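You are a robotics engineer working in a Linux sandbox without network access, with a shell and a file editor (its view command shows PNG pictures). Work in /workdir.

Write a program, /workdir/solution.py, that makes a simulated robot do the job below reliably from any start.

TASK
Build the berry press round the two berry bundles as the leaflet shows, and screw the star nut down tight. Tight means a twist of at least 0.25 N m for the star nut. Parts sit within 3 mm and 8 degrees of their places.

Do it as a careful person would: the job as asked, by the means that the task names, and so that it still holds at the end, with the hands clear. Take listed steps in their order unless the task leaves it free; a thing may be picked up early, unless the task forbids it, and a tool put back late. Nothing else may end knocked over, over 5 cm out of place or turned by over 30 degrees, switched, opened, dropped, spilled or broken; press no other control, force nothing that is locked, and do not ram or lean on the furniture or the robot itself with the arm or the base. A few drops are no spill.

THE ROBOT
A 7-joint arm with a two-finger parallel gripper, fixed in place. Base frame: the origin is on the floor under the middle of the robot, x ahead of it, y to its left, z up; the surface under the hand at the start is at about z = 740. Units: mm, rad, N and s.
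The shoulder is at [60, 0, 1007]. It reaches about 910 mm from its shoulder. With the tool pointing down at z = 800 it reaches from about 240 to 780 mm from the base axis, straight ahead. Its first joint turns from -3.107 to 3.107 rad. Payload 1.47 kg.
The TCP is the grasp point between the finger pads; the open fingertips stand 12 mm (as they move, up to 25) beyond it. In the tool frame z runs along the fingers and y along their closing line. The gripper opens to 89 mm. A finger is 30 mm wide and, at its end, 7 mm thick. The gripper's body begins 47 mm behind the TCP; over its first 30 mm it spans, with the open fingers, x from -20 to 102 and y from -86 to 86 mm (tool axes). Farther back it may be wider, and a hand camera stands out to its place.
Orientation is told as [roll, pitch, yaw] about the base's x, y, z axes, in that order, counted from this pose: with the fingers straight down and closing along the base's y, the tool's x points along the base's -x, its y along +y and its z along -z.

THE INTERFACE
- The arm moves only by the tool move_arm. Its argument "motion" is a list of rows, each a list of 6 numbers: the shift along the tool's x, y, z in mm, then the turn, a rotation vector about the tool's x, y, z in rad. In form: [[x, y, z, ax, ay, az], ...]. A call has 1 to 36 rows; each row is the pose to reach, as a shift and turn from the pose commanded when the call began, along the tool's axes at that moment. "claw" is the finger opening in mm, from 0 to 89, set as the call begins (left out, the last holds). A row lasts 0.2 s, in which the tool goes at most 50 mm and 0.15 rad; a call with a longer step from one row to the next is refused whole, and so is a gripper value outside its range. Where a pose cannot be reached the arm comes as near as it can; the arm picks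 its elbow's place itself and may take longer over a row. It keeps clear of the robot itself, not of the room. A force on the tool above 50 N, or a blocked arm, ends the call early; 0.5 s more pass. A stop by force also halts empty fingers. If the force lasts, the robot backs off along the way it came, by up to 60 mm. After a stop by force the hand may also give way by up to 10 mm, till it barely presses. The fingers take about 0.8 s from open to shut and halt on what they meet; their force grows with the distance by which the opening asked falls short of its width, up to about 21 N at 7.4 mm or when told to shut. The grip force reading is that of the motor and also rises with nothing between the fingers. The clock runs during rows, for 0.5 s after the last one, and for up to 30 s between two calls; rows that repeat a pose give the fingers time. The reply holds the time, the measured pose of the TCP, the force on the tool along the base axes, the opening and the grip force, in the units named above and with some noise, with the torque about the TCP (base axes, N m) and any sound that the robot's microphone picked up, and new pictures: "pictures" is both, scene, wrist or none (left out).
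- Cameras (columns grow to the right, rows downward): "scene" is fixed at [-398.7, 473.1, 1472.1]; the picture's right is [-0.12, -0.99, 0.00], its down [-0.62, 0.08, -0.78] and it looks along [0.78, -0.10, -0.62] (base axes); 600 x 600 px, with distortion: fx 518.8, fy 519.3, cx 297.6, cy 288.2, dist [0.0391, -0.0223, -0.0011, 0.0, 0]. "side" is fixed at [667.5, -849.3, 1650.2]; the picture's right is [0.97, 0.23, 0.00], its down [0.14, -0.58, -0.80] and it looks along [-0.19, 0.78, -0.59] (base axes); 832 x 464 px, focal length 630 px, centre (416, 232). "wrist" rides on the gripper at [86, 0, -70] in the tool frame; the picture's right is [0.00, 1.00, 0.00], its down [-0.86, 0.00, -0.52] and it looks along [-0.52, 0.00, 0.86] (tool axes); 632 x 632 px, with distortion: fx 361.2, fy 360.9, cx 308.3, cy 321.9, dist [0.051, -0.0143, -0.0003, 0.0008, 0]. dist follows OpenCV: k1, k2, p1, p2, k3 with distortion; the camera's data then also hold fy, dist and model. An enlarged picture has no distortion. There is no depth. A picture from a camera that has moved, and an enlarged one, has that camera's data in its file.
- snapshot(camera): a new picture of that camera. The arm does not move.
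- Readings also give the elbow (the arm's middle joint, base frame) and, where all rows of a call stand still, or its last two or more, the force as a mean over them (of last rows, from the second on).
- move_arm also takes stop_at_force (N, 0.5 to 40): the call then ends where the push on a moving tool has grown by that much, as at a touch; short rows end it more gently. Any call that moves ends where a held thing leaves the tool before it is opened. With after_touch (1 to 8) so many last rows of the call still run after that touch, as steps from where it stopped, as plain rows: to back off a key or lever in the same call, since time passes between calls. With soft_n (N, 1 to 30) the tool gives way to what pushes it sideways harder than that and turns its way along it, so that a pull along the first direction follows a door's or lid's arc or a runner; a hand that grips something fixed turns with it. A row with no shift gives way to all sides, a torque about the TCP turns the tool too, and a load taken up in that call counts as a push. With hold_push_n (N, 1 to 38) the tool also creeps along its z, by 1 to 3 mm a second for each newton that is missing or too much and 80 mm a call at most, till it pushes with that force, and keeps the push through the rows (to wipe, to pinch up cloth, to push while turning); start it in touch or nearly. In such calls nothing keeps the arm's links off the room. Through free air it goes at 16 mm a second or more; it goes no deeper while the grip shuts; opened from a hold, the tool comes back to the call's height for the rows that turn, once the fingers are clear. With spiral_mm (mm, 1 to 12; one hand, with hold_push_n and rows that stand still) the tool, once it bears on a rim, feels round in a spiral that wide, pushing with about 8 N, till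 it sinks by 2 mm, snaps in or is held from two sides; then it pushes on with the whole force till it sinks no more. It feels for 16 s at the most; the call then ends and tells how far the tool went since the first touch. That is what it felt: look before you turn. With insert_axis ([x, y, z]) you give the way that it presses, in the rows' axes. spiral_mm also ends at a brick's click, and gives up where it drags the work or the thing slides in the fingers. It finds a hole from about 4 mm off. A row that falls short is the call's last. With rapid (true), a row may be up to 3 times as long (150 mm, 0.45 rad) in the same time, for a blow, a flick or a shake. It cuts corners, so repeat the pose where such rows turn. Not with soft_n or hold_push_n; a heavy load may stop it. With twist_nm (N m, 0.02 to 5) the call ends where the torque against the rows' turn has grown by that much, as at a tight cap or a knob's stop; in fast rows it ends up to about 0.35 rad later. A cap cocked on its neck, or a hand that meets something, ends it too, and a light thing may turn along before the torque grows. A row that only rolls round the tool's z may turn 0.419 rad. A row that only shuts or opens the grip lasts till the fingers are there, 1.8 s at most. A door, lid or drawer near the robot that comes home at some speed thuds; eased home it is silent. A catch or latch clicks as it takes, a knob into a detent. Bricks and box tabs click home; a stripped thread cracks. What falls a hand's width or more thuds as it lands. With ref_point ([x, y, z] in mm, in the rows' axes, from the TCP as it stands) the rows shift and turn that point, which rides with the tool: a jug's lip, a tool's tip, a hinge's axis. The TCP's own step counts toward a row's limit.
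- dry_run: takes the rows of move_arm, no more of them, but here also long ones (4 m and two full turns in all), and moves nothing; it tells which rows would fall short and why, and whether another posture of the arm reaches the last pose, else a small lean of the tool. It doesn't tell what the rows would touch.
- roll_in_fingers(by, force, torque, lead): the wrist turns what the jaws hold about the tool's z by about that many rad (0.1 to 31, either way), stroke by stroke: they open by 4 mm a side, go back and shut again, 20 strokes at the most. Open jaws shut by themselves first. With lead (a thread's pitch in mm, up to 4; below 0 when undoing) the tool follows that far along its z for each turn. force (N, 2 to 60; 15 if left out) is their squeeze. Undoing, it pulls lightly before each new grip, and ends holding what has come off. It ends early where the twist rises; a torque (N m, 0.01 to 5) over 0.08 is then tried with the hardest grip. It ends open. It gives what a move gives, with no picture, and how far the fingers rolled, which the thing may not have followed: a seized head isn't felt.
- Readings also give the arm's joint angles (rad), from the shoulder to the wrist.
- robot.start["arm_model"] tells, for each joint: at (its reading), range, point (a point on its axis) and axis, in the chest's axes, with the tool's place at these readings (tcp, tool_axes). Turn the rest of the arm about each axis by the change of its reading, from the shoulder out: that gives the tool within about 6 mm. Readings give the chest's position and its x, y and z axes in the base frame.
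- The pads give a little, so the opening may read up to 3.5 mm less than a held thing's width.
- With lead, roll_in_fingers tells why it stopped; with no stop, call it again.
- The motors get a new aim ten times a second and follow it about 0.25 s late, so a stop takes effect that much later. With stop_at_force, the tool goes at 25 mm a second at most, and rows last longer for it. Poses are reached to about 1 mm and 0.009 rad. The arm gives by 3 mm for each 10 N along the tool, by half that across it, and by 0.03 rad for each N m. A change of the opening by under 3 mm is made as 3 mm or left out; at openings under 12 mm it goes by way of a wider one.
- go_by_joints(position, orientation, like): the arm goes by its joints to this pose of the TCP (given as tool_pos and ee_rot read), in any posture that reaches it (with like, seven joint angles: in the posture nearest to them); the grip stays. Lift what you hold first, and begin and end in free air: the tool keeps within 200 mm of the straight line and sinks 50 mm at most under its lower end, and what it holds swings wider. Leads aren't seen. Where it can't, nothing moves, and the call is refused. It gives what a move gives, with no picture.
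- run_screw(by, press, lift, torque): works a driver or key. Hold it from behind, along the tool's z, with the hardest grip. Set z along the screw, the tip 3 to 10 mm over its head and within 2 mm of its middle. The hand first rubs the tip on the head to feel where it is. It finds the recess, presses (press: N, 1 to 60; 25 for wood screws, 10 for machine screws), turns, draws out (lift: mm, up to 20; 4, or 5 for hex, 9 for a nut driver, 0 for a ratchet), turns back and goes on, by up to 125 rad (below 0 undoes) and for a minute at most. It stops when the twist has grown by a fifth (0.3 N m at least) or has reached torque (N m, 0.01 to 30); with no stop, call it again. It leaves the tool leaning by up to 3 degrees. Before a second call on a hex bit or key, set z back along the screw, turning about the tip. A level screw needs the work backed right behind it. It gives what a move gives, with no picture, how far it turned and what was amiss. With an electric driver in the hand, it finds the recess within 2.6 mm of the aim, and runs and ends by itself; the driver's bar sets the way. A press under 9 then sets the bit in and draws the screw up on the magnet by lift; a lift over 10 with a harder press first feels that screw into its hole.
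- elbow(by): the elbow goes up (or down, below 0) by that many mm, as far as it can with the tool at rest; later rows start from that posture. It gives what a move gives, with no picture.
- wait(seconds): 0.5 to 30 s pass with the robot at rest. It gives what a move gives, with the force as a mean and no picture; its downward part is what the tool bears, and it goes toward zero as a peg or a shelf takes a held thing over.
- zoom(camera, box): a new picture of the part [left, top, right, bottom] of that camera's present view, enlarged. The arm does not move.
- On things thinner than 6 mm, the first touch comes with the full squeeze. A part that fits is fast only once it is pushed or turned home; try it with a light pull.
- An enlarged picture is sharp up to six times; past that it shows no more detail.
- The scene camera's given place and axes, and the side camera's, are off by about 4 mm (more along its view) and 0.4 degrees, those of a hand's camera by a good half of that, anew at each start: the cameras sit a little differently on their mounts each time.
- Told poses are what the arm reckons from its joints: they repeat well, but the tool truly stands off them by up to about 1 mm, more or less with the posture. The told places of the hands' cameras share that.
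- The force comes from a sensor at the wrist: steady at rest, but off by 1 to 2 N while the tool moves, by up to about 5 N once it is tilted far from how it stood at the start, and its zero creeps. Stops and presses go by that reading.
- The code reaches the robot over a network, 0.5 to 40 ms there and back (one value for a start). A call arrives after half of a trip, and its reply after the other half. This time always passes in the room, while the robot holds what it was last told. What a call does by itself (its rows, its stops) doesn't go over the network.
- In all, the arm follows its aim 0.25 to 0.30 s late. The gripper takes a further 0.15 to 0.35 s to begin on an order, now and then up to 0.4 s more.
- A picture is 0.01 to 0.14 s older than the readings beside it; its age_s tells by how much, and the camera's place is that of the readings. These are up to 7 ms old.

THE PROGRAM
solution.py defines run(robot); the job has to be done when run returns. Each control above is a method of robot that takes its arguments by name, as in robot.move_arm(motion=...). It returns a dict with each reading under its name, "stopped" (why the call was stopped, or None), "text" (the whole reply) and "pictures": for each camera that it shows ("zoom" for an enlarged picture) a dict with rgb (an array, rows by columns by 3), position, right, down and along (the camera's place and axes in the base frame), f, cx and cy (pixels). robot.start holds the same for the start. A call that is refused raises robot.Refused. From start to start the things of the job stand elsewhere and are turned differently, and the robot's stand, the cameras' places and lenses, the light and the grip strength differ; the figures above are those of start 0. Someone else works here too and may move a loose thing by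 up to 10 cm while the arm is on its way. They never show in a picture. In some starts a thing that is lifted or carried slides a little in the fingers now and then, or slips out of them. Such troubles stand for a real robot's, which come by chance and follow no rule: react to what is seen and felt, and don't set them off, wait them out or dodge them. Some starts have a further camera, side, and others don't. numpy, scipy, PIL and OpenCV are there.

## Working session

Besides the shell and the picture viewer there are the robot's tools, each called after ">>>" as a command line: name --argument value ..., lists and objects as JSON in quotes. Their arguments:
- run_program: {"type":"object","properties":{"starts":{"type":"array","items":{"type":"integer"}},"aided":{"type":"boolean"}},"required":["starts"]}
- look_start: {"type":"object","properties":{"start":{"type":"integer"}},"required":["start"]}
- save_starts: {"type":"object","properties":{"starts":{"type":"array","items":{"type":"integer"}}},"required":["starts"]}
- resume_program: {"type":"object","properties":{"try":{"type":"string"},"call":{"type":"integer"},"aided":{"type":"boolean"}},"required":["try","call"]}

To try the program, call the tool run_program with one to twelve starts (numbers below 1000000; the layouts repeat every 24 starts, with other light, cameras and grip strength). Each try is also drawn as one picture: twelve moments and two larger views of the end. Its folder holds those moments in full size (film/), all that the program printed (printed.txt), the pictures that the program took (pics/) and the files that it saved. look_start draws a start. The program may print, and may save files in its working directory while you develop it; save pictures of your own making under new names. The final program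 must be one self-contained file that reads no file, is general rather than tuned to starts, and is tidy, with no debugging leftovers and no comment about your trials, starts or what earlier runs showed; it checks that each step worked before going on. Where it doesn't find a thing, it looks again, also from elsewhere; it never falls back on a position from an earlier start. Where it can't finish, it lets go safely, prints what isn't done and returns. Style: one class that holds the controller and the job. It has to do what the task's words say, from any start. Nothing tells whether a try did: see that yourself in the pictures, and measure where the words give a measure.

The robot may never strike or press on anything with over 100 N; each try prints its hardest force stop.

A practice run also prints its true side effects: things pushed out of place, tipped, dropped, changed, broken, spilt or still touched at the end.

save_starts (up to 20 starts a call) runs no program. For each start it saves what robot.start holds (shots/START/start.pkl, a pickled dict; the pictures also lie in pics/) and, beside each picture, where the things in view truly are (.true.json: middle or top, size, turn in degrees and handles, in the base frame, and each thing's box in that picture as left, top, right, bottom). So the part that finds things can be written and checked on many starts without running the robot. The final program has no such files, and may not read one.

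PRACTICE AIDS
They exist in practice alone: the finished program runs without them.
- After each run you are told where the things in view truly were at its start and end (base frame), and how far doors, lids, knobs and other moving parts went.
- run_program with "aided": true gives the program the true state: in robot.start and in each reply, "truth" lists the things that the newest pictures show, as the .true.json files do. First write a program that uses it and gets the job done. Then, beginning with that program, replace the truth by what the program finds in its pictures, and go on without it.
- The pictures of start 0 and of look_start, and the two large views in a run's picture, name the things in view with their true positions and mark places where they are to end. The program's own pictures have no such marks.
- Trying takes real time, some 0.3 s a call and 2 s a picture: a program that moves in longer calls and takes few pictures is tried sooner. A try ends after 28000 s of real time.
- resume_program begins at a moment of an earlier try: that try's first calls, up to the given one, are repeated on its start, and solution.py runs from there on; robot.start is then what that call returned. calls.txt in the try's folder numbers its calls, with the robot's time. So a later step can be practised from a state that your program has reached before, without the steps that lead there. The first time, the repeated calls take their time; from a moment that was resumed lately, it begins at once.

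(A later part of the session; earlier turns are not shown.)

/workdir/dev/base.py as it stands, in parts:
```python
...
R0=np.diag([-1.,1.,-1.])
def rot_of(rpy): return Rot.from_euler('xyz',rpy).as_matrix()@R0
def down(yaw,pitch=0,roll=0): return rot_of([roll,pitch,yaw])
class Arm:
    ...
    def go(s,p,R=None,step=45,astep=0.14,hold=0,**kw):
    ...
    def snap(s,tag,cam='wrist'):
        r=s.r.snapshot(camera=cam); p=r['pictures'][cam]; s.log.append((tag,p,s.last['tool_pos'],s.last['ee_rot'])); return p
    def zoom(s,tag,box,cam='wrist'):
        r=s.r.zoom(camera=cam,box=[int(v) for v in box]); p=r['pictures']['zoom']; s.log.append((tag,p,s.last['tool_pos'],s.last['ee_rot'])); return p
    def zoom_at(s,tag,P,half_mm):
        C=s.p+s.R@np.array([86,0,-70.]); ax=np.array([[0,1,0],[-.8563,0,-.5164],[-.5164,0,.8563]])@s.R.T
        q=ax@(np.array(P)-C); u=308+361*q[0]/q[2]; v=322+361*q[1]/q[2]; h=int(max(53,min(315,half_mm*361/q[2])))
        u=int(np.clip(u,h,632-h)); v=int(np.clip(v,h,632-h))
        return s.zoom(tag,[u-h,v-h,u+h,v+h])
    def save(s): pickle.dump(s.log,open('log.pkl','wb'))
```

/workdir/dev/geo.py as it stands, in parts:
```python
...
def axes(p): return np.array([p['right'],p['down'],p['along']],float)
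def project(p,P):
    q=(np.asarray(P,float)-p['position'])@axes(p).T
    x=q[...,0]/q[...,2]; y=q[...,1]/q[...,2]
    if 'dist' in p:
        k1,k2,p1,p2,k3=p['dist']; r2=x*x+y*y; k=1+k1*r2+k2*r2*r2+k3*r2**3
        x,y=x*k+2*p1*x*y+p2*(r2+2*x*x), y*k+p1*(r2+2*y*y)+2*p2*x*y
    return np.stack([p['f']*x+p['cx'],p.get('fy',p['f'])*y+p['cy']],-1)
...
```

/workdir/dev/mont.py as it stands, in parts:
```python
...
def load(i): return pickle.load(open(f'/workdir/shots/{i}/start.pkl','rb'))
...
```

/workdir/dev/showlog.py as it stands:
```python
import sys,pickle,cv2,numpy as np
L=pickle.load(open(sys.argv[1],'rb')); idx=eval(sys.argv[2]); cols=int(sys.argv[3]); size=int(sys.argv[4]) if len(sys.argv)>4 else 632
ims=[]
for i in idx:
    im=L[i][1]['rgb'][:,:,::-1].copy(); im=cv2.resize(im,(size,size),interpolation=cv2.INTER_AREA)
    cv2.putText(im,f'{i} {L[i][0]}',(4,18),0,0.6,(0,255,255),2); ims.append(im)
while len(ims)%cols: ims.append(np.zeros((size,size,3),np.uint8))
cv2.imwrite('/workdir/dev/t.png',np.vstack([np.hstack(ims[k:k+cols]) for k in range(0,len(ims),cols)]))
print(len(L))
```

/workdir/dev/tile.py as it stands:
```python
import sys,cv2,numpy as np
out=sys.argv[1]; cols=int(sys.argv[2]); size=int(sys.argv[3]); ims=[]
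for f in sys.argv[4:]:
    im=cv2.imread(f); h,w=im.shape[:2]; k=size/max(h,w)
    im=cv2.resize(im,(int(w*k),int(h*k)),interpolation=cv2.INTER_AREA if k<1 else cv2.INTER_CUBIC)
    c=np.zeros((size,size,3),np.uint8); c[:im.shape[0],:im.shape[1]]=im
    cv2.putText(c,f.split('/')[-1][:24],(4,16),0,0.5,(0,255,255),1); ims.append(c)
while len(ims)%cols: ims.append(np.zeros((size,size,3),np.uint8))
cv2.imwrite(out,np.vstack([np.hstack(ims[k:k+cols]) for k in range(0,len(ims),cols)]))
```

View /workdir/dev/t.png

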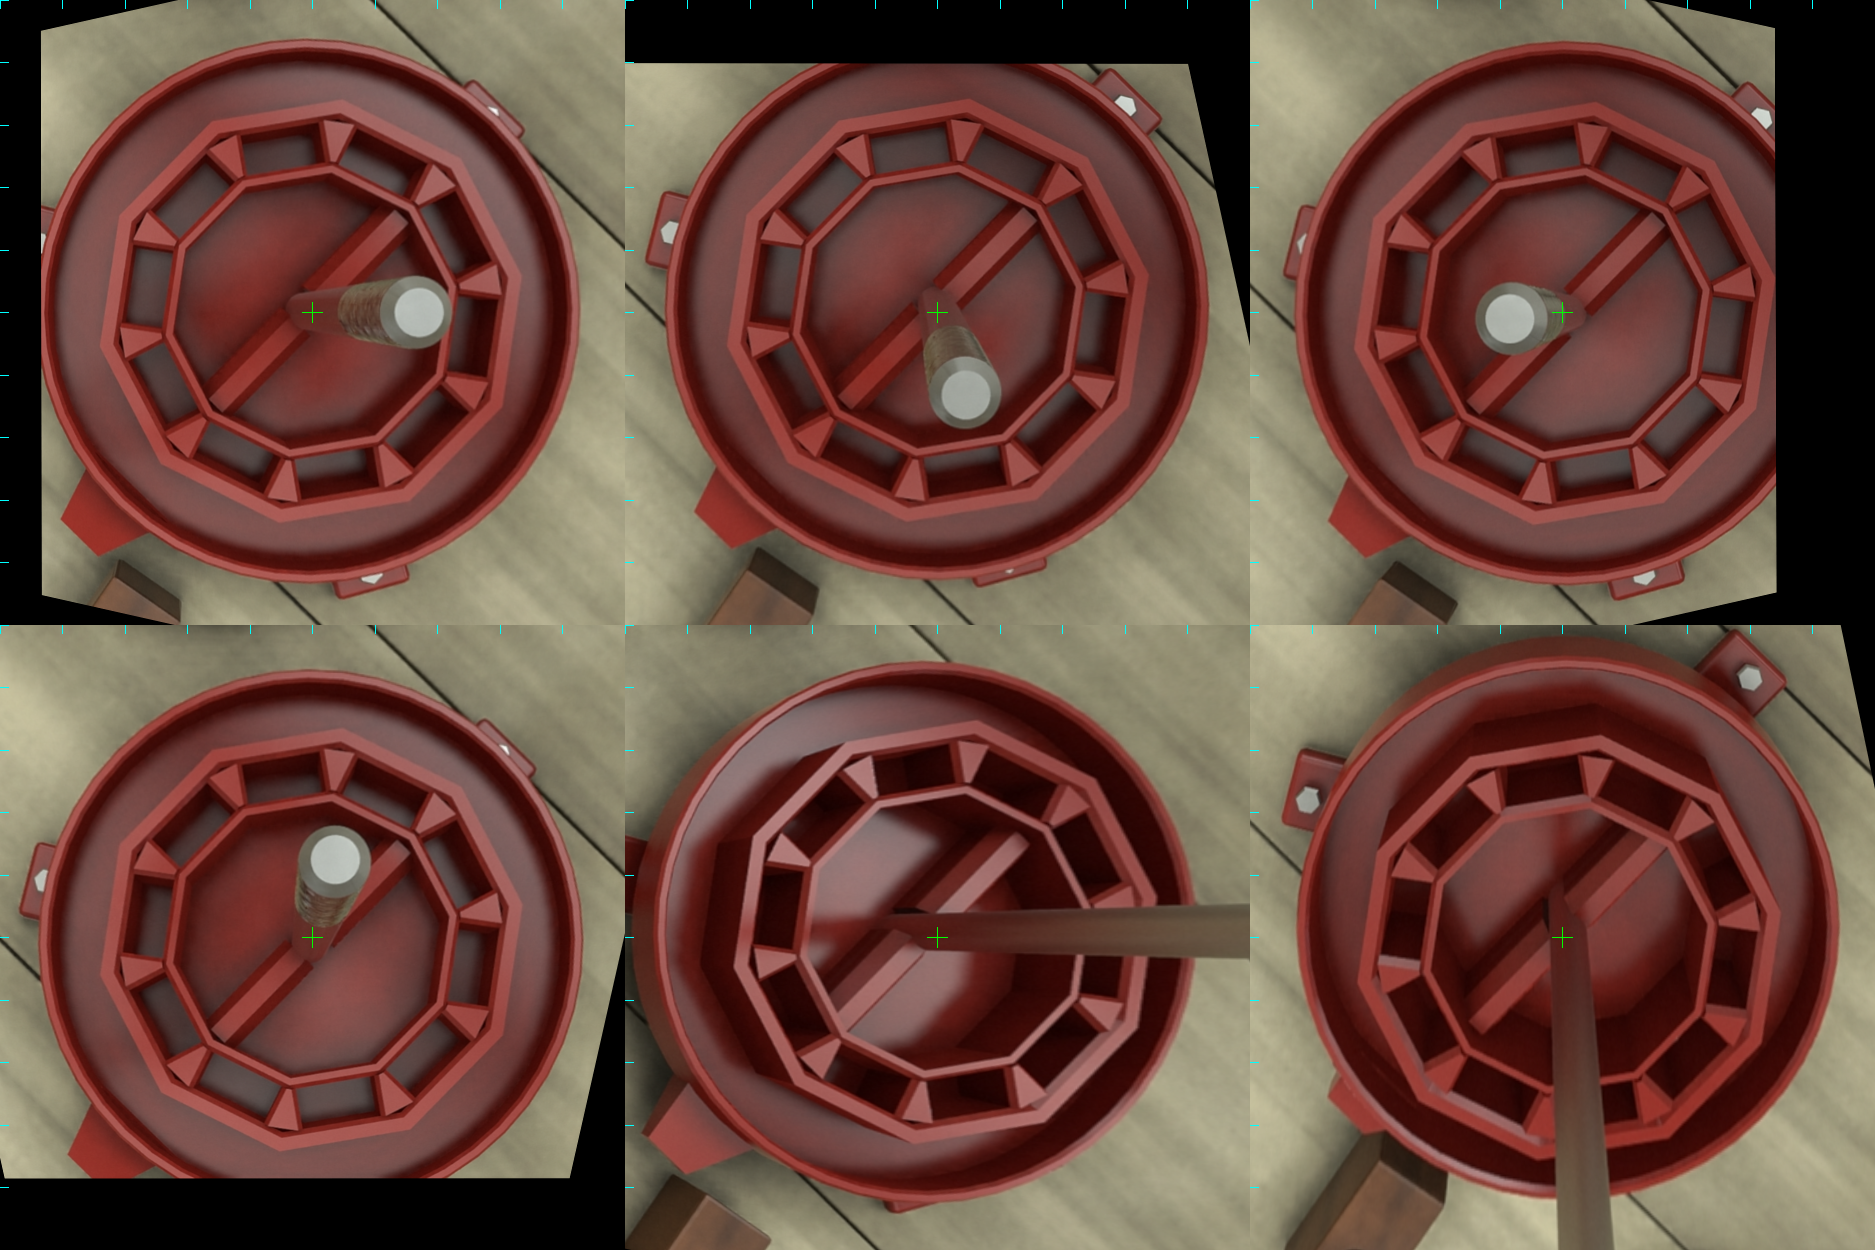

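```bash
cd /workdir
cat > dev/kin.py <<'E'
class Kin:
    def __init__(s,start):
        m=start['arm_model']; s.o=np.array(start['chest position'],float)
        s.at=np.array(m['at']); s.lim=np.array(m['range']); s.pt=np.array(m['point'],float); s.ax=np.array(m['axis'],float)
        s.ax/=np.linalg.norm(s.ax,axis=1)[:,None]
        s.tcp=np.array(m['tcp'],float); s.Rt=np.array(m['tool_axes'],float).T
    def fk(s,q):
        R=np.eye(3); t=np.zeros(3); A=[]; P=[]
        for k,Rk in enumerate(Rot.from_rotvec(s.ax*(q-s.at)[:,None]).as_matrix()):
            A.append(R@s.ax[k]); P.append(R@s.pt[k]+t+s.o)
            t=t+R@(s.pt[k]-Rk@s.pt[k]); R=R@Rk
        return R@s.tcp+t+s.o,R@s.Rt,np.array(A),np.array(P)
    def ik(s,p,R):
        w=p-247*R[:,2]; az=np.arctan2(w[1],w[0]-60)
        yaw=np.arctan2(R[0,1]*-1,R[1,1])
        q=np.array([az,0.3,0,1.6,0,1.3,(az-yaw)%(2*np.pi)-np.pi])
        free=[0,1,3,4,5,6]
        for _ in range(60):
            pp,RR,A,P=s.fk(q)
            e=np.r_[p-pp,300*Rot.from_matrix(R@RR.T).as_rotvec()]
            if np.abs(e).max()<0.05: break
            J=np.vstack([np.cross(A,pp-P).T,300*A.T])[:,free]
            d=np.linalg.solve(J.T@J+100*np.eye(6),J.T@e); q[free]+=d*min(1,0.4/np.abs(d).max())
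        q[6]=(q[6]+np.pi)%(2*np.pi)-np.pi
        return q,np.abs(e).max()
def rpy_of(R): return Rot.from_matrix(R@R0).as_euler('xyz')
E
cat > dev/e1.py <<'E'
def run(robot):
    import time
    a=Arm(robot); K=Kin(robot.start)
    def jump(p,R):
        q,e=K.ik(np.array(p,float),R); t0=a.last['time']
        try: a.last=robot.go_by_joints(position=[float(v) for v in p],orientation=[float(v) for v in rpy_of(R)],like=[float(v) for v in q])
        except robot.Refused as ex: print('REFUSED',ex,q.round(2),e); return False
        a.p=np.array(p,float); a.R=R
        print(' jump %.1fs'%(a.last['time']-t0),np.round(np.array(a.last['tool_pos'])-p,1),np.round(Rot.from_matrix(rot_of(a.last['ee_rot'])@R.T).as_rotvec(),3),np.round(np.array(a.last['joint angles'])-q,2))
        return True
    def view(tag,P,yaw,back,h,half):
        P=np.array(P,float); y=np.radians(yaw); f=np.array([np.cos(y),np.sin(y),0])
        C=P-f*back; C[2]=h
        if jump(C+86*f-[0,0,70],down(y)): a.zoom_at(tag,P,half)
    jump([400,100,1050],down(-1.5)); print(a.last['text'])
    for tag,P,half,views in (('top',[734,162,750],95,((-30,120),(50,160))),('stave',[172,460,810],70,((-61,0),(-61,150),(-151,0),(-151,150))),('rack',[172,460,770],130,((-151,0),(-61,50),(119,150))),('block',[372,250,755],50,((-125,0),(-35,170),(-125,170))),('black',[412,558,747],95,((-41,0),(-131,170),(10,170))),('bundle',[95,619,780],55,((-177,0),(-177,200),(-87,150),(3,200),(3,0)))):
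        for yaw,back in views: view(tag,P,yaw,back,1020 if back<100 else 985,half)
    jump([450,-100,1000],down(-1.35))
    for claw in (89,56,30,12,0):
        a.go(a.p,claw=claw,hold=5); print(claw,a.last['opening'],a.last['grasp_force'])
        a.snap('grip%d'%claw)
        p=robot.start['pictures']['side']; q=np.array([p['right'],p['down'],p['along']])@(a.p+[0,0,70]-p['position']); u=416+p['f']*q[0]/q[2]; v=232+p['f']*q[1]/q[2]
        a.zoom('side%d'%claw,[u-150,v-84,u+150,v+84],'side')
    a.save()
E
cat dev/base.py dev/kin.py dev/e1.py > solution.py
```

```text
(no output)
```

>>> run_program --starts '[0]' --aided true

```text
start 0: the program ran to its end; ended at 71 s after 56 calls; force stops 0; side effects: none; picture: runs/007_start0/film.png
truly, at the start (base frame, mm): berry bundle middle [391.0, 761.0, 776.0], turned 166.0 degrees; berry bundle middle [95.0, 619.0, 776.0], turned -177.0 degrees; oak stave middle [129.0, 537.0, 798.0], turned -61.0 degrees; oak stave middle [151.0, 499.0, 798.0], turned -61.0 degrees; oak stave middle [172.0, 460.0, 798.0], turned -61.0 degrees; oak stave middle [193.0, 421.0, 798.0], turned -61.0 degrees; oak stave middle [214.0, 383.0, 798.0], turned -61.0 degrees; oak stave middle [491.0, 196.0, 798.0], turned -49.0 degrees; oak stave middle [519.0, 162.0, 798.0], turned -49.0 degrees; oak stave middle [548.0, 129.0, 798.0], turned -49.0 degrees; oak stave middle [577.0, 96.0, 798.0], turned -49.0 degrees; oak stave middle [606.0, 63.0, 798.0], turned -49.0 degrees; black hoop middle [412.0, 558.0, 747.0], turned -41.0 degrees; rimmed top hoop middle [734.0, 162.0, 748.0], turned 175.0 degrees; pressing plate middle [710.0, -74.0, 760.0], turned 98.0 degrees; pressing block middle [372.0, 250.0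, 751.0], turned 55.0 degrees
truly, at the end (base frame, mm): berry bundle middle [391.0, 761.0, 776.0], turned 166.0 degrees; berry bundle middle [95.0, 619.0, 776.0], turned -177.0 degrees; oak stave middle [129.0, 537.0, 798.0], turned -61.0 degrees; oak stave middle [151.0, 499.0, 798.0], turned -61.0 degrees; oak stave middle [172.0, 460.0, 798.0], turned -61.0 degrees; oak stave middle [193.0, 421.0, 798.0], turned -61.0 degrees; oak stave middle [214.0, 383.0, 798.0], turned -61.0 degrees; oak stave middle [491.0, 196.0, 798.0], turned -49.0 degrees; oak stave middle [519.0, 162.0, 798.0], turned -49.0 degrees; oak stave middle [548.0, 129.0, 798.0], turned -49.0 degrees; oak stave middle [577.0, 96.0, 798.0], turned -49.0 degrees; oak stave middle [606.0, 63.0, 798.0], turned -49.0 degrees; black hoop middle [412.0, 558.0, 747.0], turned -41.0 degrees; rimmed top hoop middle [734.0, 162.0, 748.0], turned 175.0 degrees; pressing plate middle [710.0, -74.0, 760.0], turned 98.0 degrees; pressing block middle [372.0, 250.0, 751.0], turned 55.0 degrees
 jump 2.0s [ 0.  -0.4 -0.7] [ 0.004  0.005 -0.001] [ 0.01  0.   -0.01 -0.   -0.    0.    0.  ]
time: 2.0
tool_pos: [400.0, 99.6, 1049.3]
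ee_rot: [-0.005, 0.004, -1.501]
ft_force: [0.0, 0.0, 0.3]
moment: [0.01, 0.01, 0.01]
opening: 88.8
grasp_force: 0.1
joint angles: [0.293, -0.421, -0.009, 2.213, 0.0, 1.354, -1.356]
elbow: [-8.9, -21.1, 1296.2]
chest position: [0.1, 0.2, 1007.1]
chest axes: [[1.0, 0.0, 0.0], [0.0, 1.0, 0.0], [0.0, 0.0, 1.0]]
 jump 2.3s [ 0.7 -0.7 -0.2] [ 0.004 -0.    -0.   ] [-0.02  0.    0.04 -0.   -0.02 -0.    0.01]
 jump 6.1s [0.1 0.2 0.5] [ 0.001 -0.003  0.001] [ 0.02 -0.   -0.03  0.    0.02 -0.   -0.01]
 jump 4.6s [-0.6  0.5  0. ] [ 0.002  0.    -0.003] [-0.06 -0.    0.06  0.    0.01 -0.   -0.  ]
 jump 1.2s [-1.1  0.3  0.1] [-0.003  0.001 -0.   ] [-0.05  0.    0.06 -0.   -0.01  0.    0.01]
 jump 2.7s [ 0.2 -0.   0. ] [ 0.001 -0.002 -0.002] [ 0.03  0.   -0.02 -0.   -0.01 -0.    0.01]
 jump 2.0s [-1.1  0.1  0.8] [-0.001 -0.003  0.   ] [-0.02 -0.    0.03  0.   -0.01  0.    0.01]
 jump 2.0s [ 0.6  0.7 -0.3] [ 0.001 -0.002  0.   ] [ 0.04  0.   -0.04 -0.   -0.01 -0.    0.01]
 jump 3.5s [-0.5 -0.3 -0.9] [-0.002  0.001 -0.   ] [ 0.17  0.   -0.16  0.   -0.01  0.    0.01]
 jump 4.3s [ 0.1 -0.1 -0.2] [-0.001  0.002  0.002] [-0.01  0.    0.01 -0.    0.    0.   -0.  ]
 jump 3.8s [-0.3  0.2 -0.2] [ 0.002  0.001 -0.003] [-0. -0.  0. -0.  0.  0.  0.]
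 jump 2.3s [ 0.  -0.4 -0.7] [ 0.003  0.    -0.   ] [ 0.01 -0.   -0.    0.   -0.   -0.    0.  ]
 jump 2.3s [-0.1  0.5 -0.3] [-0.001  0.003 -0.002] [ 0.01  0.   -0.01 -0.    0.    0.   -0.  ]
 jump 2.3s [-0.1  0.2  0. ] [-0.005  0.002 -0.001] [-0.02  0.01  0.03 -0.01 -0.02  0.01  0.01]
REFUSED it found no way there; nothing moved [ 0.99  1.18  0.    0.38 -0.    1.56  0.14] 27.588937966445314
 jump 1.6s [-0.6 -0.1  0. ] [0.    0.    0.003] [-0.03 -0.    0.04 -0.   -0.02  0.    0.01]
 jump 5.1s [-0.5 -0.3 -0.2] [ 0.002 -0.004  0.   ] [ 0.02 -0.   -0.02  0.    0.   -0.   -0.  ]
 jump 1.9s [-0.8  0.   0.2] [ 0.002 -0.002  0.002] [ 0.01 -0.   -0.01  0.    0.   -0.   -0.  ]
 jump 3.2s [-0.3  0.2  0.1] [-0.002 -0.002 -0.002] [-0.01  0.01  0.03 -0.01 -0.02  0.01  0.01]
 jump 2.4s [0.  0.1 0.7] [0.004 0.002 0.004] [-0.04 -0.    0.05  0.   -0.03 -0.    0.01]
 jump 1.3s [ 1.8  0.1 -0.3] [ 0.002  0.003 -0.001] [ 0.01  0.   -0.02 -0.    0.01 -0.   -0.01]
 jump 2.7s [-0.2 -0.9  0.5] [ 0.003 -0.003  0.001] [-0.02 -0.    0.01  0.    0.01 -0.   -0.01]
89 88.8 0.1
56 56.0 0.2
30 30.0 0.1
12 12.0 0.1
0 0.0 17.2
```

```bash
cd /workdir; head -20 runs/007_start0/printed.txt | cut -c1-200; python3 dev/showlog.py runs/007_start0/log.pkl "range(20)" 5 400
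```

```text
 jump 2.0s [ 0.  -0.4 -0.7] [ 0.004  0.005 -0.001] [ 0.01  0.   -0.01 -0.   -0.    0.    0.  ]
time: 2.0
tool_pos: [400.0, 99.6, 1049.3]
ee_rot: [-0.005, 0.004, -1.501]
ft_force: [0.0, 0.0, 0.3]
moment: [0.01, 0.01, 0.01]
opening: 88.8
grasp_force: 0.1
joint angles: [0.293, -0.421, -0.009, 2.213, 0.0, 1.354, -1.356]
elbow: [-8.9, -21.1, 1296.2]
chest position: [0.1, 0.2, 1007.1]
chest axes: [[1.0, 0.0, 0.0], [0.0, 1.0, 0.0], [0.0, 0.0, 1.0]]
 jump 2.3s [ 0.7 -0.7 -0.2] [ 0.004 -0.    -0.   ] [-0.02  0.    0.04 -0.   -0.02 -0.    0.01]
 jump 6.1s [0.1 0.2 0.5] [ 0.001 -0.003  0.001] [ 0.02 -0.   -0.03  0.    0.02 -0.   -0.01]
 jump 4.6s [-0.6  0.5  0. ] [ 0.002  0.    -0.003] [-0.06 -0.    0.06  0.    0.01 -0.   -0.  ]
 jump 1.2s [-1.1  0.3  0.1] [-0.003  0.001 -0.   ] [-0.05  0.    0.06 -0.   -0.01  0.    0.01]
 jump 2.7s [ 0.2 -0.   0. ] [ 0.001 -0.002 -0.002] [ 0.03  0.   -0.02 -0.   -0.01 -0.    0.01]
 jump 2.0s [-1.1  0.1  0.8] [-0.001 -0.003  0.   ] [-0.02 -0.    0.03  0.   -0.01  0.    0.01]
 jump 2.0s [ 0.6  0.7 -0.3] [ 0.001 -0.002  0.   ] [ 0.04  0.   -0.04 -0.   -0.01 -0.    0.01]
 jump 3.5s [-0.5 -0.3 -0.9] [-0.002  0.001 -0.   ] [ 0.17  0.   -0.16  0.   -0.01  0.    0.01]
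29
```

View /workdir/dev/t.png

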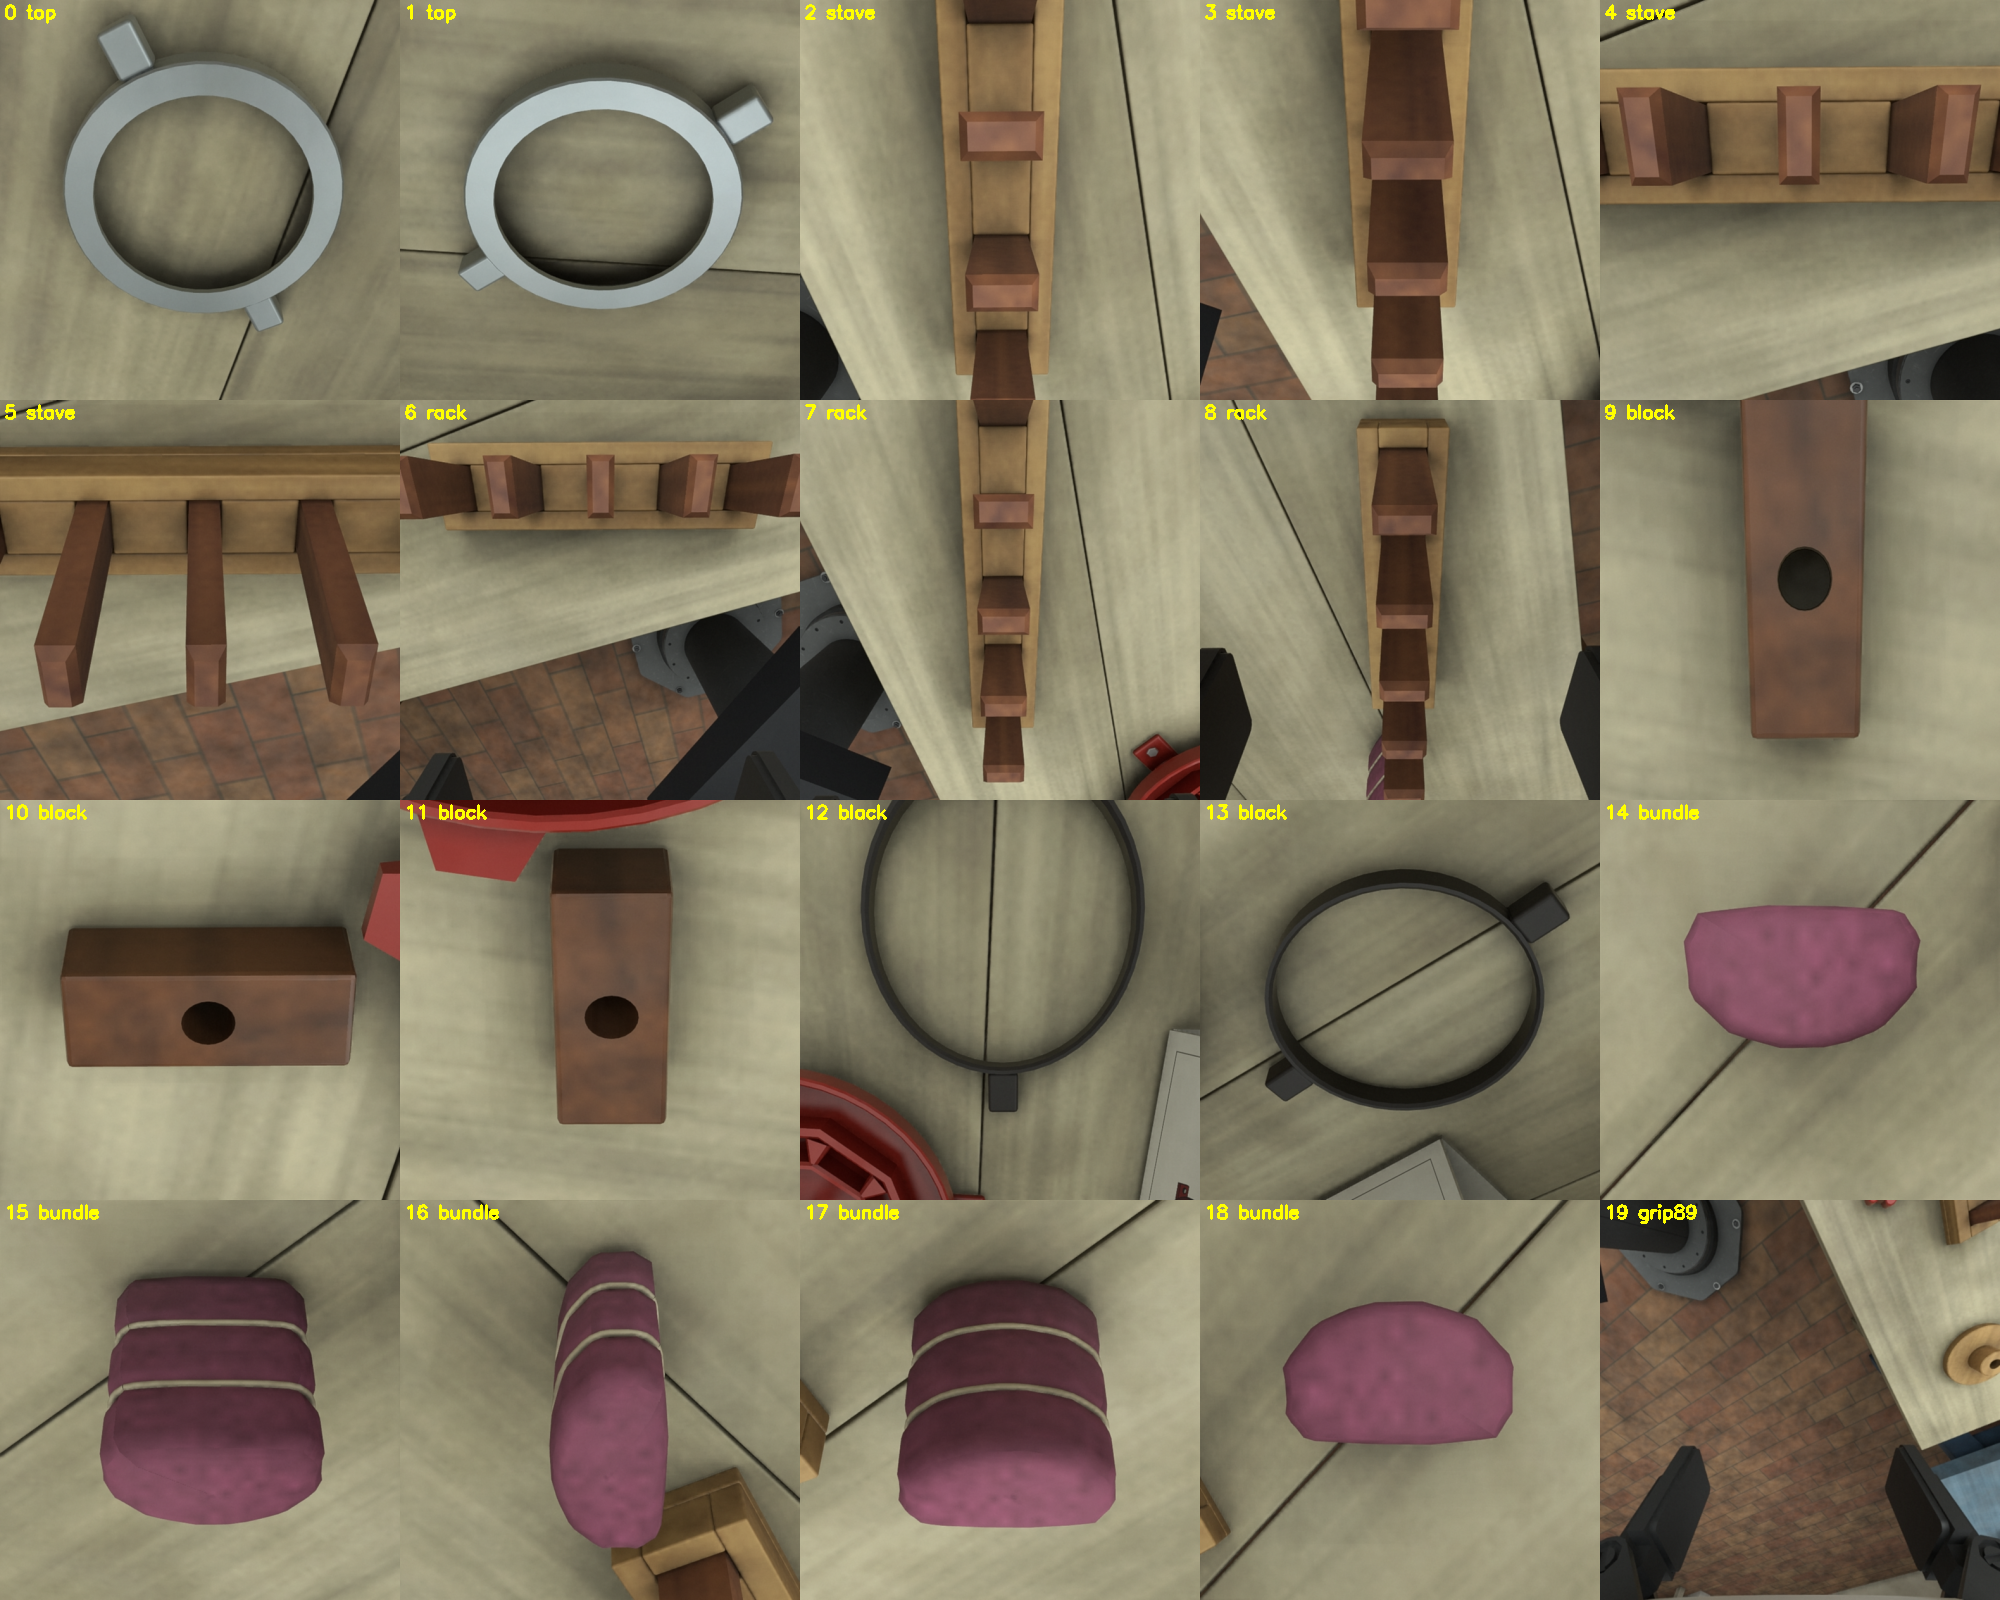

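```bash
cd /workdir; python3 - <<'E'
import sys; sys.path.insert(0,'dev')
from geo import *
from base import *
L=pickle.load(open('runs/007_start0/log.pkl','rb'))
ims=[];ims2=[]
for i in (20,22,26):
    t,p,pos,rpy=L[i]; R=rot_of(rpy); print(t,pos,rpy, R.T@(p['position']-pos))
    y,z=np.meshgrid(np.arange(-110,110,0.4),np.arange(-190,50,0.4))
    P=np.array(pos)+y[...,None]*R[:,1]+z[...,None]*R[:,2]
    uv=project(p,P).astype(np.float32); im=cv2.remap(p['rgb'],uv[...,0],uv[...,1],cv2.INTER_LINEAR)[:,:,::-1].copy()
    im=(255*(im/255.)**0.6).astype(np.uint8)
    for k in range(-180,50,20): q=int((k+190)/0.4); cv2.line(im,(0,q),(20,q),(0,255,0)); cv2.putText(im,str(k),(22,q+4),0,0.4,(0,255,0))
    for k in range(-100,110,20): q=int((k+110)/0.4); cv2.line(im,(q,590),(q,600),(0,255,0)); cv2.putText(im,str(k),(q-10,585),0,0.4,(0,255,0))
    cv2.drawMarker(im,(275,475),(0,255,0)); ims.append(im)
    im=L[i-1][1]['rgb'][:,:,::-1]; ims2.append(cv2.resize((255*(im/255.)**0.6).astype(np.uint8),(550,550)))
cv2.imwrite('dev/t.png',np.vstack([np.hstack(ims),np.hstack(ims2)]))
E
```

```text
side89 [450.3, -100.5, 1000.4] [0.002, 0.0, -1.349] [-778.23744858   48.4561971  -649.70438708]
side56 [450.3, -100.5, 1000.4] [0.002, 0.0, -1.349] [-778.23744858   48.4561971  -649.70438708]
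side12 [450.3, -100.5, 1000.4] [0.002, 0.0, -1.349] [-778.23744858   48.4561971  -649.70438708]
```

View /workdir/dev/t.png

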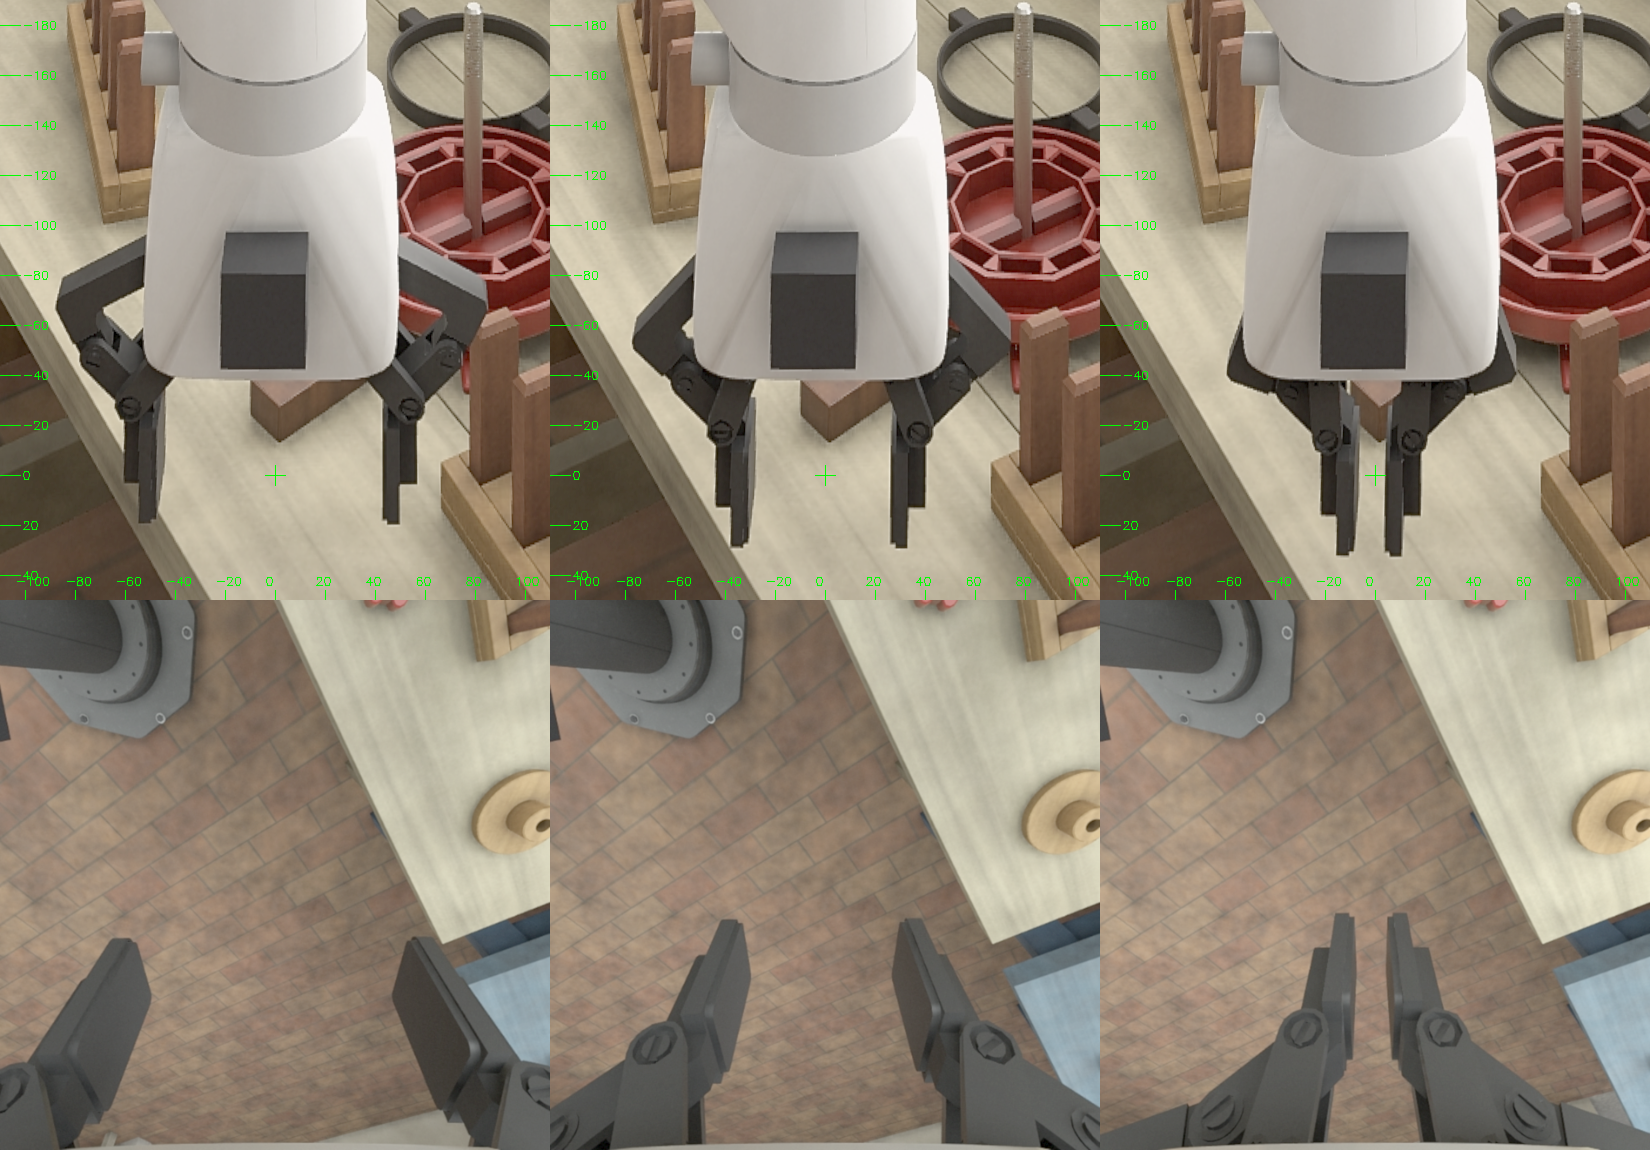

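```bash
cd /workdir; cat > dev/vis.py <<'E'
import numpy as np, cv2, pickle
from scipy.spatial.transform import Rotation as Rot
from geo import project, ray, onz, ortho, axes

def rz(a):
    c,s=np.cos(a),np.sin(a); return np.array([[c,-s,0],[s,c,0],[0,0,1.]])
def lathe(profile,n=48,at=(0,0),phase=0.0):
    a=phase+np.arange(n)*2*np.pi/n
    return np.array([np.c_[at[0]+r*np.cos(a),at[1]+r*np.sin(a),np.full(n,z)] for r,z in profile])
def prism(outline,profile,turn=0.0):
    o=np.array(outline,float); t=np.roll(o,-1,0)-o; t/=np.linalg.norm(t,axis=1)[:,None]
    n=np.c_[-t[:,1],t[:,0]]; m=n+np.roll(n,1,0); m/=(m*n).sum(1)[:,None]
    rings=[np.c_[o+i*m,np.full(len(o),z)] for i,z in profile]
    rings=[np.tile(rings[0].mean(0),(len(o),1))]+rings+[np.tile(rings[-1].mean(0),(len(o),1))]
    return np.array(rings)@rz(turn).T
def rect(x0,x1,y0,y1): return [(x0,y0),(x1,y0),(x1,y1),(x0,y1)]
def box(x0,x1,y0,y1,z0,z1,turn=0.0): return prism(rect(x0,x1,y0,y1),[(0,z0),(0,z1)],turn)
def solid(*lofts):
    tris,edges=[],[]
    for g in lofts:
        h=np.roll(g,-1,1)
        n=np.cross(h[1:]-g[:-1],g[1:]-h[:-1]); n/=np.linalg.norm(n,axis=2,keepdims=True)+1e-12
        tris+=[np.stack([g[:-1],h[:-1],h[1:],n],2).reshape(-1,4,3),np.stack([g[:-1],h[1:],g[1:],n],2).reshape(-1,4,3)]
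        edges+=[np.stack([g[1:-1],h[1:-1],n[:-1],n[1:]],2).reshape(-1,4,3),np.stack([g[:-1],g[1:],n,np.roll(n,1,1)],2).reshape(-1,4,3)]
    return dict(tris=np.concatenate(tris),edges=np.concatenate(edges))
def moved(mesh,R,t):
    out={}
    for k,c in (('tris',3),('edges',2)):
        out[k]=mesh[k]@R.T; out[k][:,:c]+=t
    return out
def hidden(eye,P,tris,slack=0.4):
    tris=tris[((eye-tris[:,0])*tris[:,3]).sum(1)>0]
    a,b,c=(tris[:,k]-eye for k in range(3)); D=(P-eye).T
    inside=(np.cross(a,b)@D<0)&(np.cross(b,c)@D<0)&(np.cross(c,a)@D<0)
    i,j=np.nonzero(inside)
    s=(a[i]*tris[i,3]).sum(1)/(D.T[j]*tris[i,3]).sum(1)
    out=np.zeros(len(P),bool); out[j[(1-s)*np.linalg.norm(D.T[j],axis=1)>slack]]=True
    return out
def visible_edges(mesh,eye,gap,blockers=None):
    E=mesh['edges']; a,b,n1,n2=(E[:,k] for k in range(4))
    f1=((eye-a)*n1).sum(1)>0; f2=((eye-a)*n2).sum(1)>0
    L=np.linalg.norm(b-a,axis=1)
    idx=np.nonzero(((f1!=f2)|(f1&((n1*n2).sum(1)<0.93)))&(L>0.2))[0]
    cnt=np.maximum(1,np.round(L[idx]/gap)).astype(int)
    e=np.repeat(idx,cnt); fr=(np.arange(cnt.sum())-np.repeat(np.cumsum(cnt)-cnt,cnt)+0.5)/np.repeat(cnt,cnt)
    P=a[e]+(b-a)[e]*fr[:,None]
    ok=~hidden(eye,P,mesh['tris'] if blockers is None else np.concatenate([mesh['tris'],blockers]))
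    e,fr=e[ok],fr[ok]
    return e,fr,P[ok],(b-a)[e]/L[e,None]
def profiles(view,P,T,reach):
    if 'tone' not in view: view['tone']=cv2.GaussianBlur(np.log(view['rgb'].astype(np.float32)+20),(0,0),0.8)
    uv=project(view,P); t=project(view,P+0.1*T)-uv; t/=np.linalg.norm(t,axis=1)[:,None]+1e-9
    n=np.c_[-t[:,1],t[:,0]]; k=np.arange(-reach-1,reach+2)
    h,w=view['rgb'].shape[:2]
    ok=(uv[:,0]>3)&(uv[:,0]<w-4)&(uv[:,1]>3)&(uv[:,1]<h-4)
    s=0
    for side in (-2,0,2):
        q=(uv[:,None]+side*t[:,None]+k[None,:,None]*n[:,None]).astype(np.float32)
        s=s+cv2.remap(view['tone'],q[...,0],q[...,1],cv2.INTER_LINEAR,borderMode=cv2.BORDER_REPLICATE)/3
    g=np.linalg.norm(s[:,2:]-s[:,:-2],axis=2)/2
    return uv,n,g,ok
def peaks(g,sigma):
    r=g.shape[1]//2; c=g[:,1:-1]; k=np.arange(-r+1,r)
    top=(c>=g[:,:-2])&(c>g[:,2:])
    sc=np.where(top,np.minimum(c,0.15)**0.7*np.exp(-0.5*(k/np.reshape(sigma,(-1,1)))**2),0)
    j=sc.argmax(1); i=np.arange(len(g)); a,b,d=g[i,j],g[i,j+1],g[i,j+2]
    off=k[j]+np.clip(0.5*(a-d)/np.minimum(a-2*b+d,-1e-9),-.5,.5)
    return off,np.where(sc[i,j]>0,b,0)
def remount(p,d):
    A=axes(p); q=dict(p); q['position']=p['position']+d[:3]@A
    B=Rot.from_rotvec(d[3:]).as_matrix().T@A; q['right'],q['down'],q['along']=B
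    return q
def multifit(views,build,x0,prior,sigmas=(2,1.2,0.7,0.4,0.3,0.25),gap=2.0,verbose=True):
    """build(x)->(mesh in world, list of per-view mount 6-vectors)"""
    x=np.array(x0,float); x0=x.copy(); prior=np.array(prior,float)
    for sg in sigmas:
        mesh,ds=build(x); obs=[]
        for p,d in zip(views,ds):
            v=remount(p,d); e,fr,P,T=visible_edges(mesh,v['position'],gap)
            scale=v['f']/((P-v['position'])@v['along'])
            uv,n,g,ok=profiles(v,P,T,int(3*sg*scale.mean())+3); p['tone']=v['tone']
            off,st=peaks(g,np.maximum(sg*scale,1.0)); ok&=st>0.008
            obs.append((e[ok],fr[ok],(uv+n*off[:,None])[ok],n[ok],scale[ok],np.minimum(st[ok]/0.04,1)))
        def res(x):
            mesh,ds=build(x); out=[]
            for p,d,(e,fr,uv,n,scale,w) in zip(views,ds,obs):
                E=mesh['edges'][e]; P=E[:,0]+(E[:,1]-E[:,0])*fr[:,None]
                out.append(((project(remount(p,d),P)-uv)*n).sum(1)/scale)
            return np.concatenate(out)
        w0=np.concatenate([o[5] for o in obs]); r=res(x)
        J=np.array([(res(x+h*np.eye(len(x))[k])-r)/h for k,h in enumerate(np.minimum(prior*0.01,0.01))]).T
        dx=np.zeros(len(x))
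        for it in range(8):
            rr=r+J@dx; w=w0/(1+(rr/(0.5*sg))**2)/0.5**2
            dx=-np.linalg.solve((J.T*w)@J+np.diag(1/prior**2),(J.T*w)@r+(x-x0)/prior**2)
        x+=dx; rr=r+J@dx
        if verbose: print(sg,len(r),'med',np.median(np.abs(rr)).round(3))
    return x
def overlay(v,mesh,gap=1.0,k=1):
    im=np.ascontiguousarray(v['rgb'][:,:,::-1]); im=cv2.resize(im,None,fx=k,fy=k,interpolation=cv2.INTER_CUBIC)
    e,fr,P,T=visible_edges(mesh,v['position'],gap)
    for u,w in (project(v,P)+.5)*k-.5:
        if 0<=u<im.shape[1]-1 and 0<=w<im.shape[0]-1: im[int(round(w)),int(round(u))]=(0,255,0)
    return im
E
cat > dev/m3.py <<'E'
import sys; sys.path.insert(0,'dev')
from vis import *
L=pickle.load(open('runs/006_start0/log.pkl','rb'))
views=[L[i][1] for i in (1,2,4,5,7,8,10,11)]
c18=np.cos(np.pi/10)
names='x y yaw ztop a_out a_oi a_io a_in zsp rsp rtip hch Rt Rti zt'.split()
g0=[445.7,375,np.radians(45),782,63,58.3,42.3,40.5,909,6,4,2,87,84.5,772]
def build(x):
    X,Y,yaw,zt,ao,aoi,aio,ai,zs,rs,rt,hc,Rt,Rti,ztr=x[:15]
    m=solid(lathe([(ao/c18,760),(ao/c18,zt),(aoi/c18,zt),(56.6/c18,zt-3)],10),lathe([(43.4/c18,zt-3),(aio/c18,zt),(ai/c18,zt),(39/c18,zt-3)],10),
       lathe([(rs,790),(rs,zs-hc),(rt,zs),(0,zs)],24),lathe([(Rt,760),(Rt,ztr),(Rti,ztr),(Rti,760)],48))
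    return moved(m,rz(yaw),[X,Y,0]),[x[15:21]]*len(views)
x=multifit(views,build,g0+[0]*6,[3,3,.1,3,1,1,1,1,3,.5,.5,.5,2,2,5]+[2,2,.01,.005,.005,.005],sigmas=(2,1.5,1,.7,.5,.4,.3,.25))
print(dict(zip(names,x.round(2).tolist())),x[15:].round(4),np.degrees(x[2]))
m,ds=build(x); pickle.dump(x,open('dev/cal0.pkl','wb'))
cv2.imwrite('dev/t.png',np.hstack([overlay(remount(views[i],ds[i]),m,k=1.5) for i in (0,3)]))
E
python3 dev/m3.py
```

```text
2 11275 med 0.522
1.5 11377 med 0.273
1 11468 med 0.168
0.7 11438 med 0.149
0.5 11236 med 0.14
0.4 11431 med 0.137
0.3 11415 med 0.133
0.25 11415 med 0.13
{'x': 445.63, 'y': 375.1, 'yaw': 0.79, 'ztop': 782.9, 'a_out': 64.15, 'a_oi': 58.13, 'a_io': 41.86, 'a_in': 41.86, 'zsp': 911.28, 'rsp': 6.09, 'rtip': 4.06, 'hch': 2.02, 'Rt': 85.46, 'Rti': 84.23, 'zt': 775.25} [-5.9760e-01  1.4834e+00  1.0000e-04  5.0000e-04 -2.7000e-03  8.2000e-03] 45.001465138204985
```

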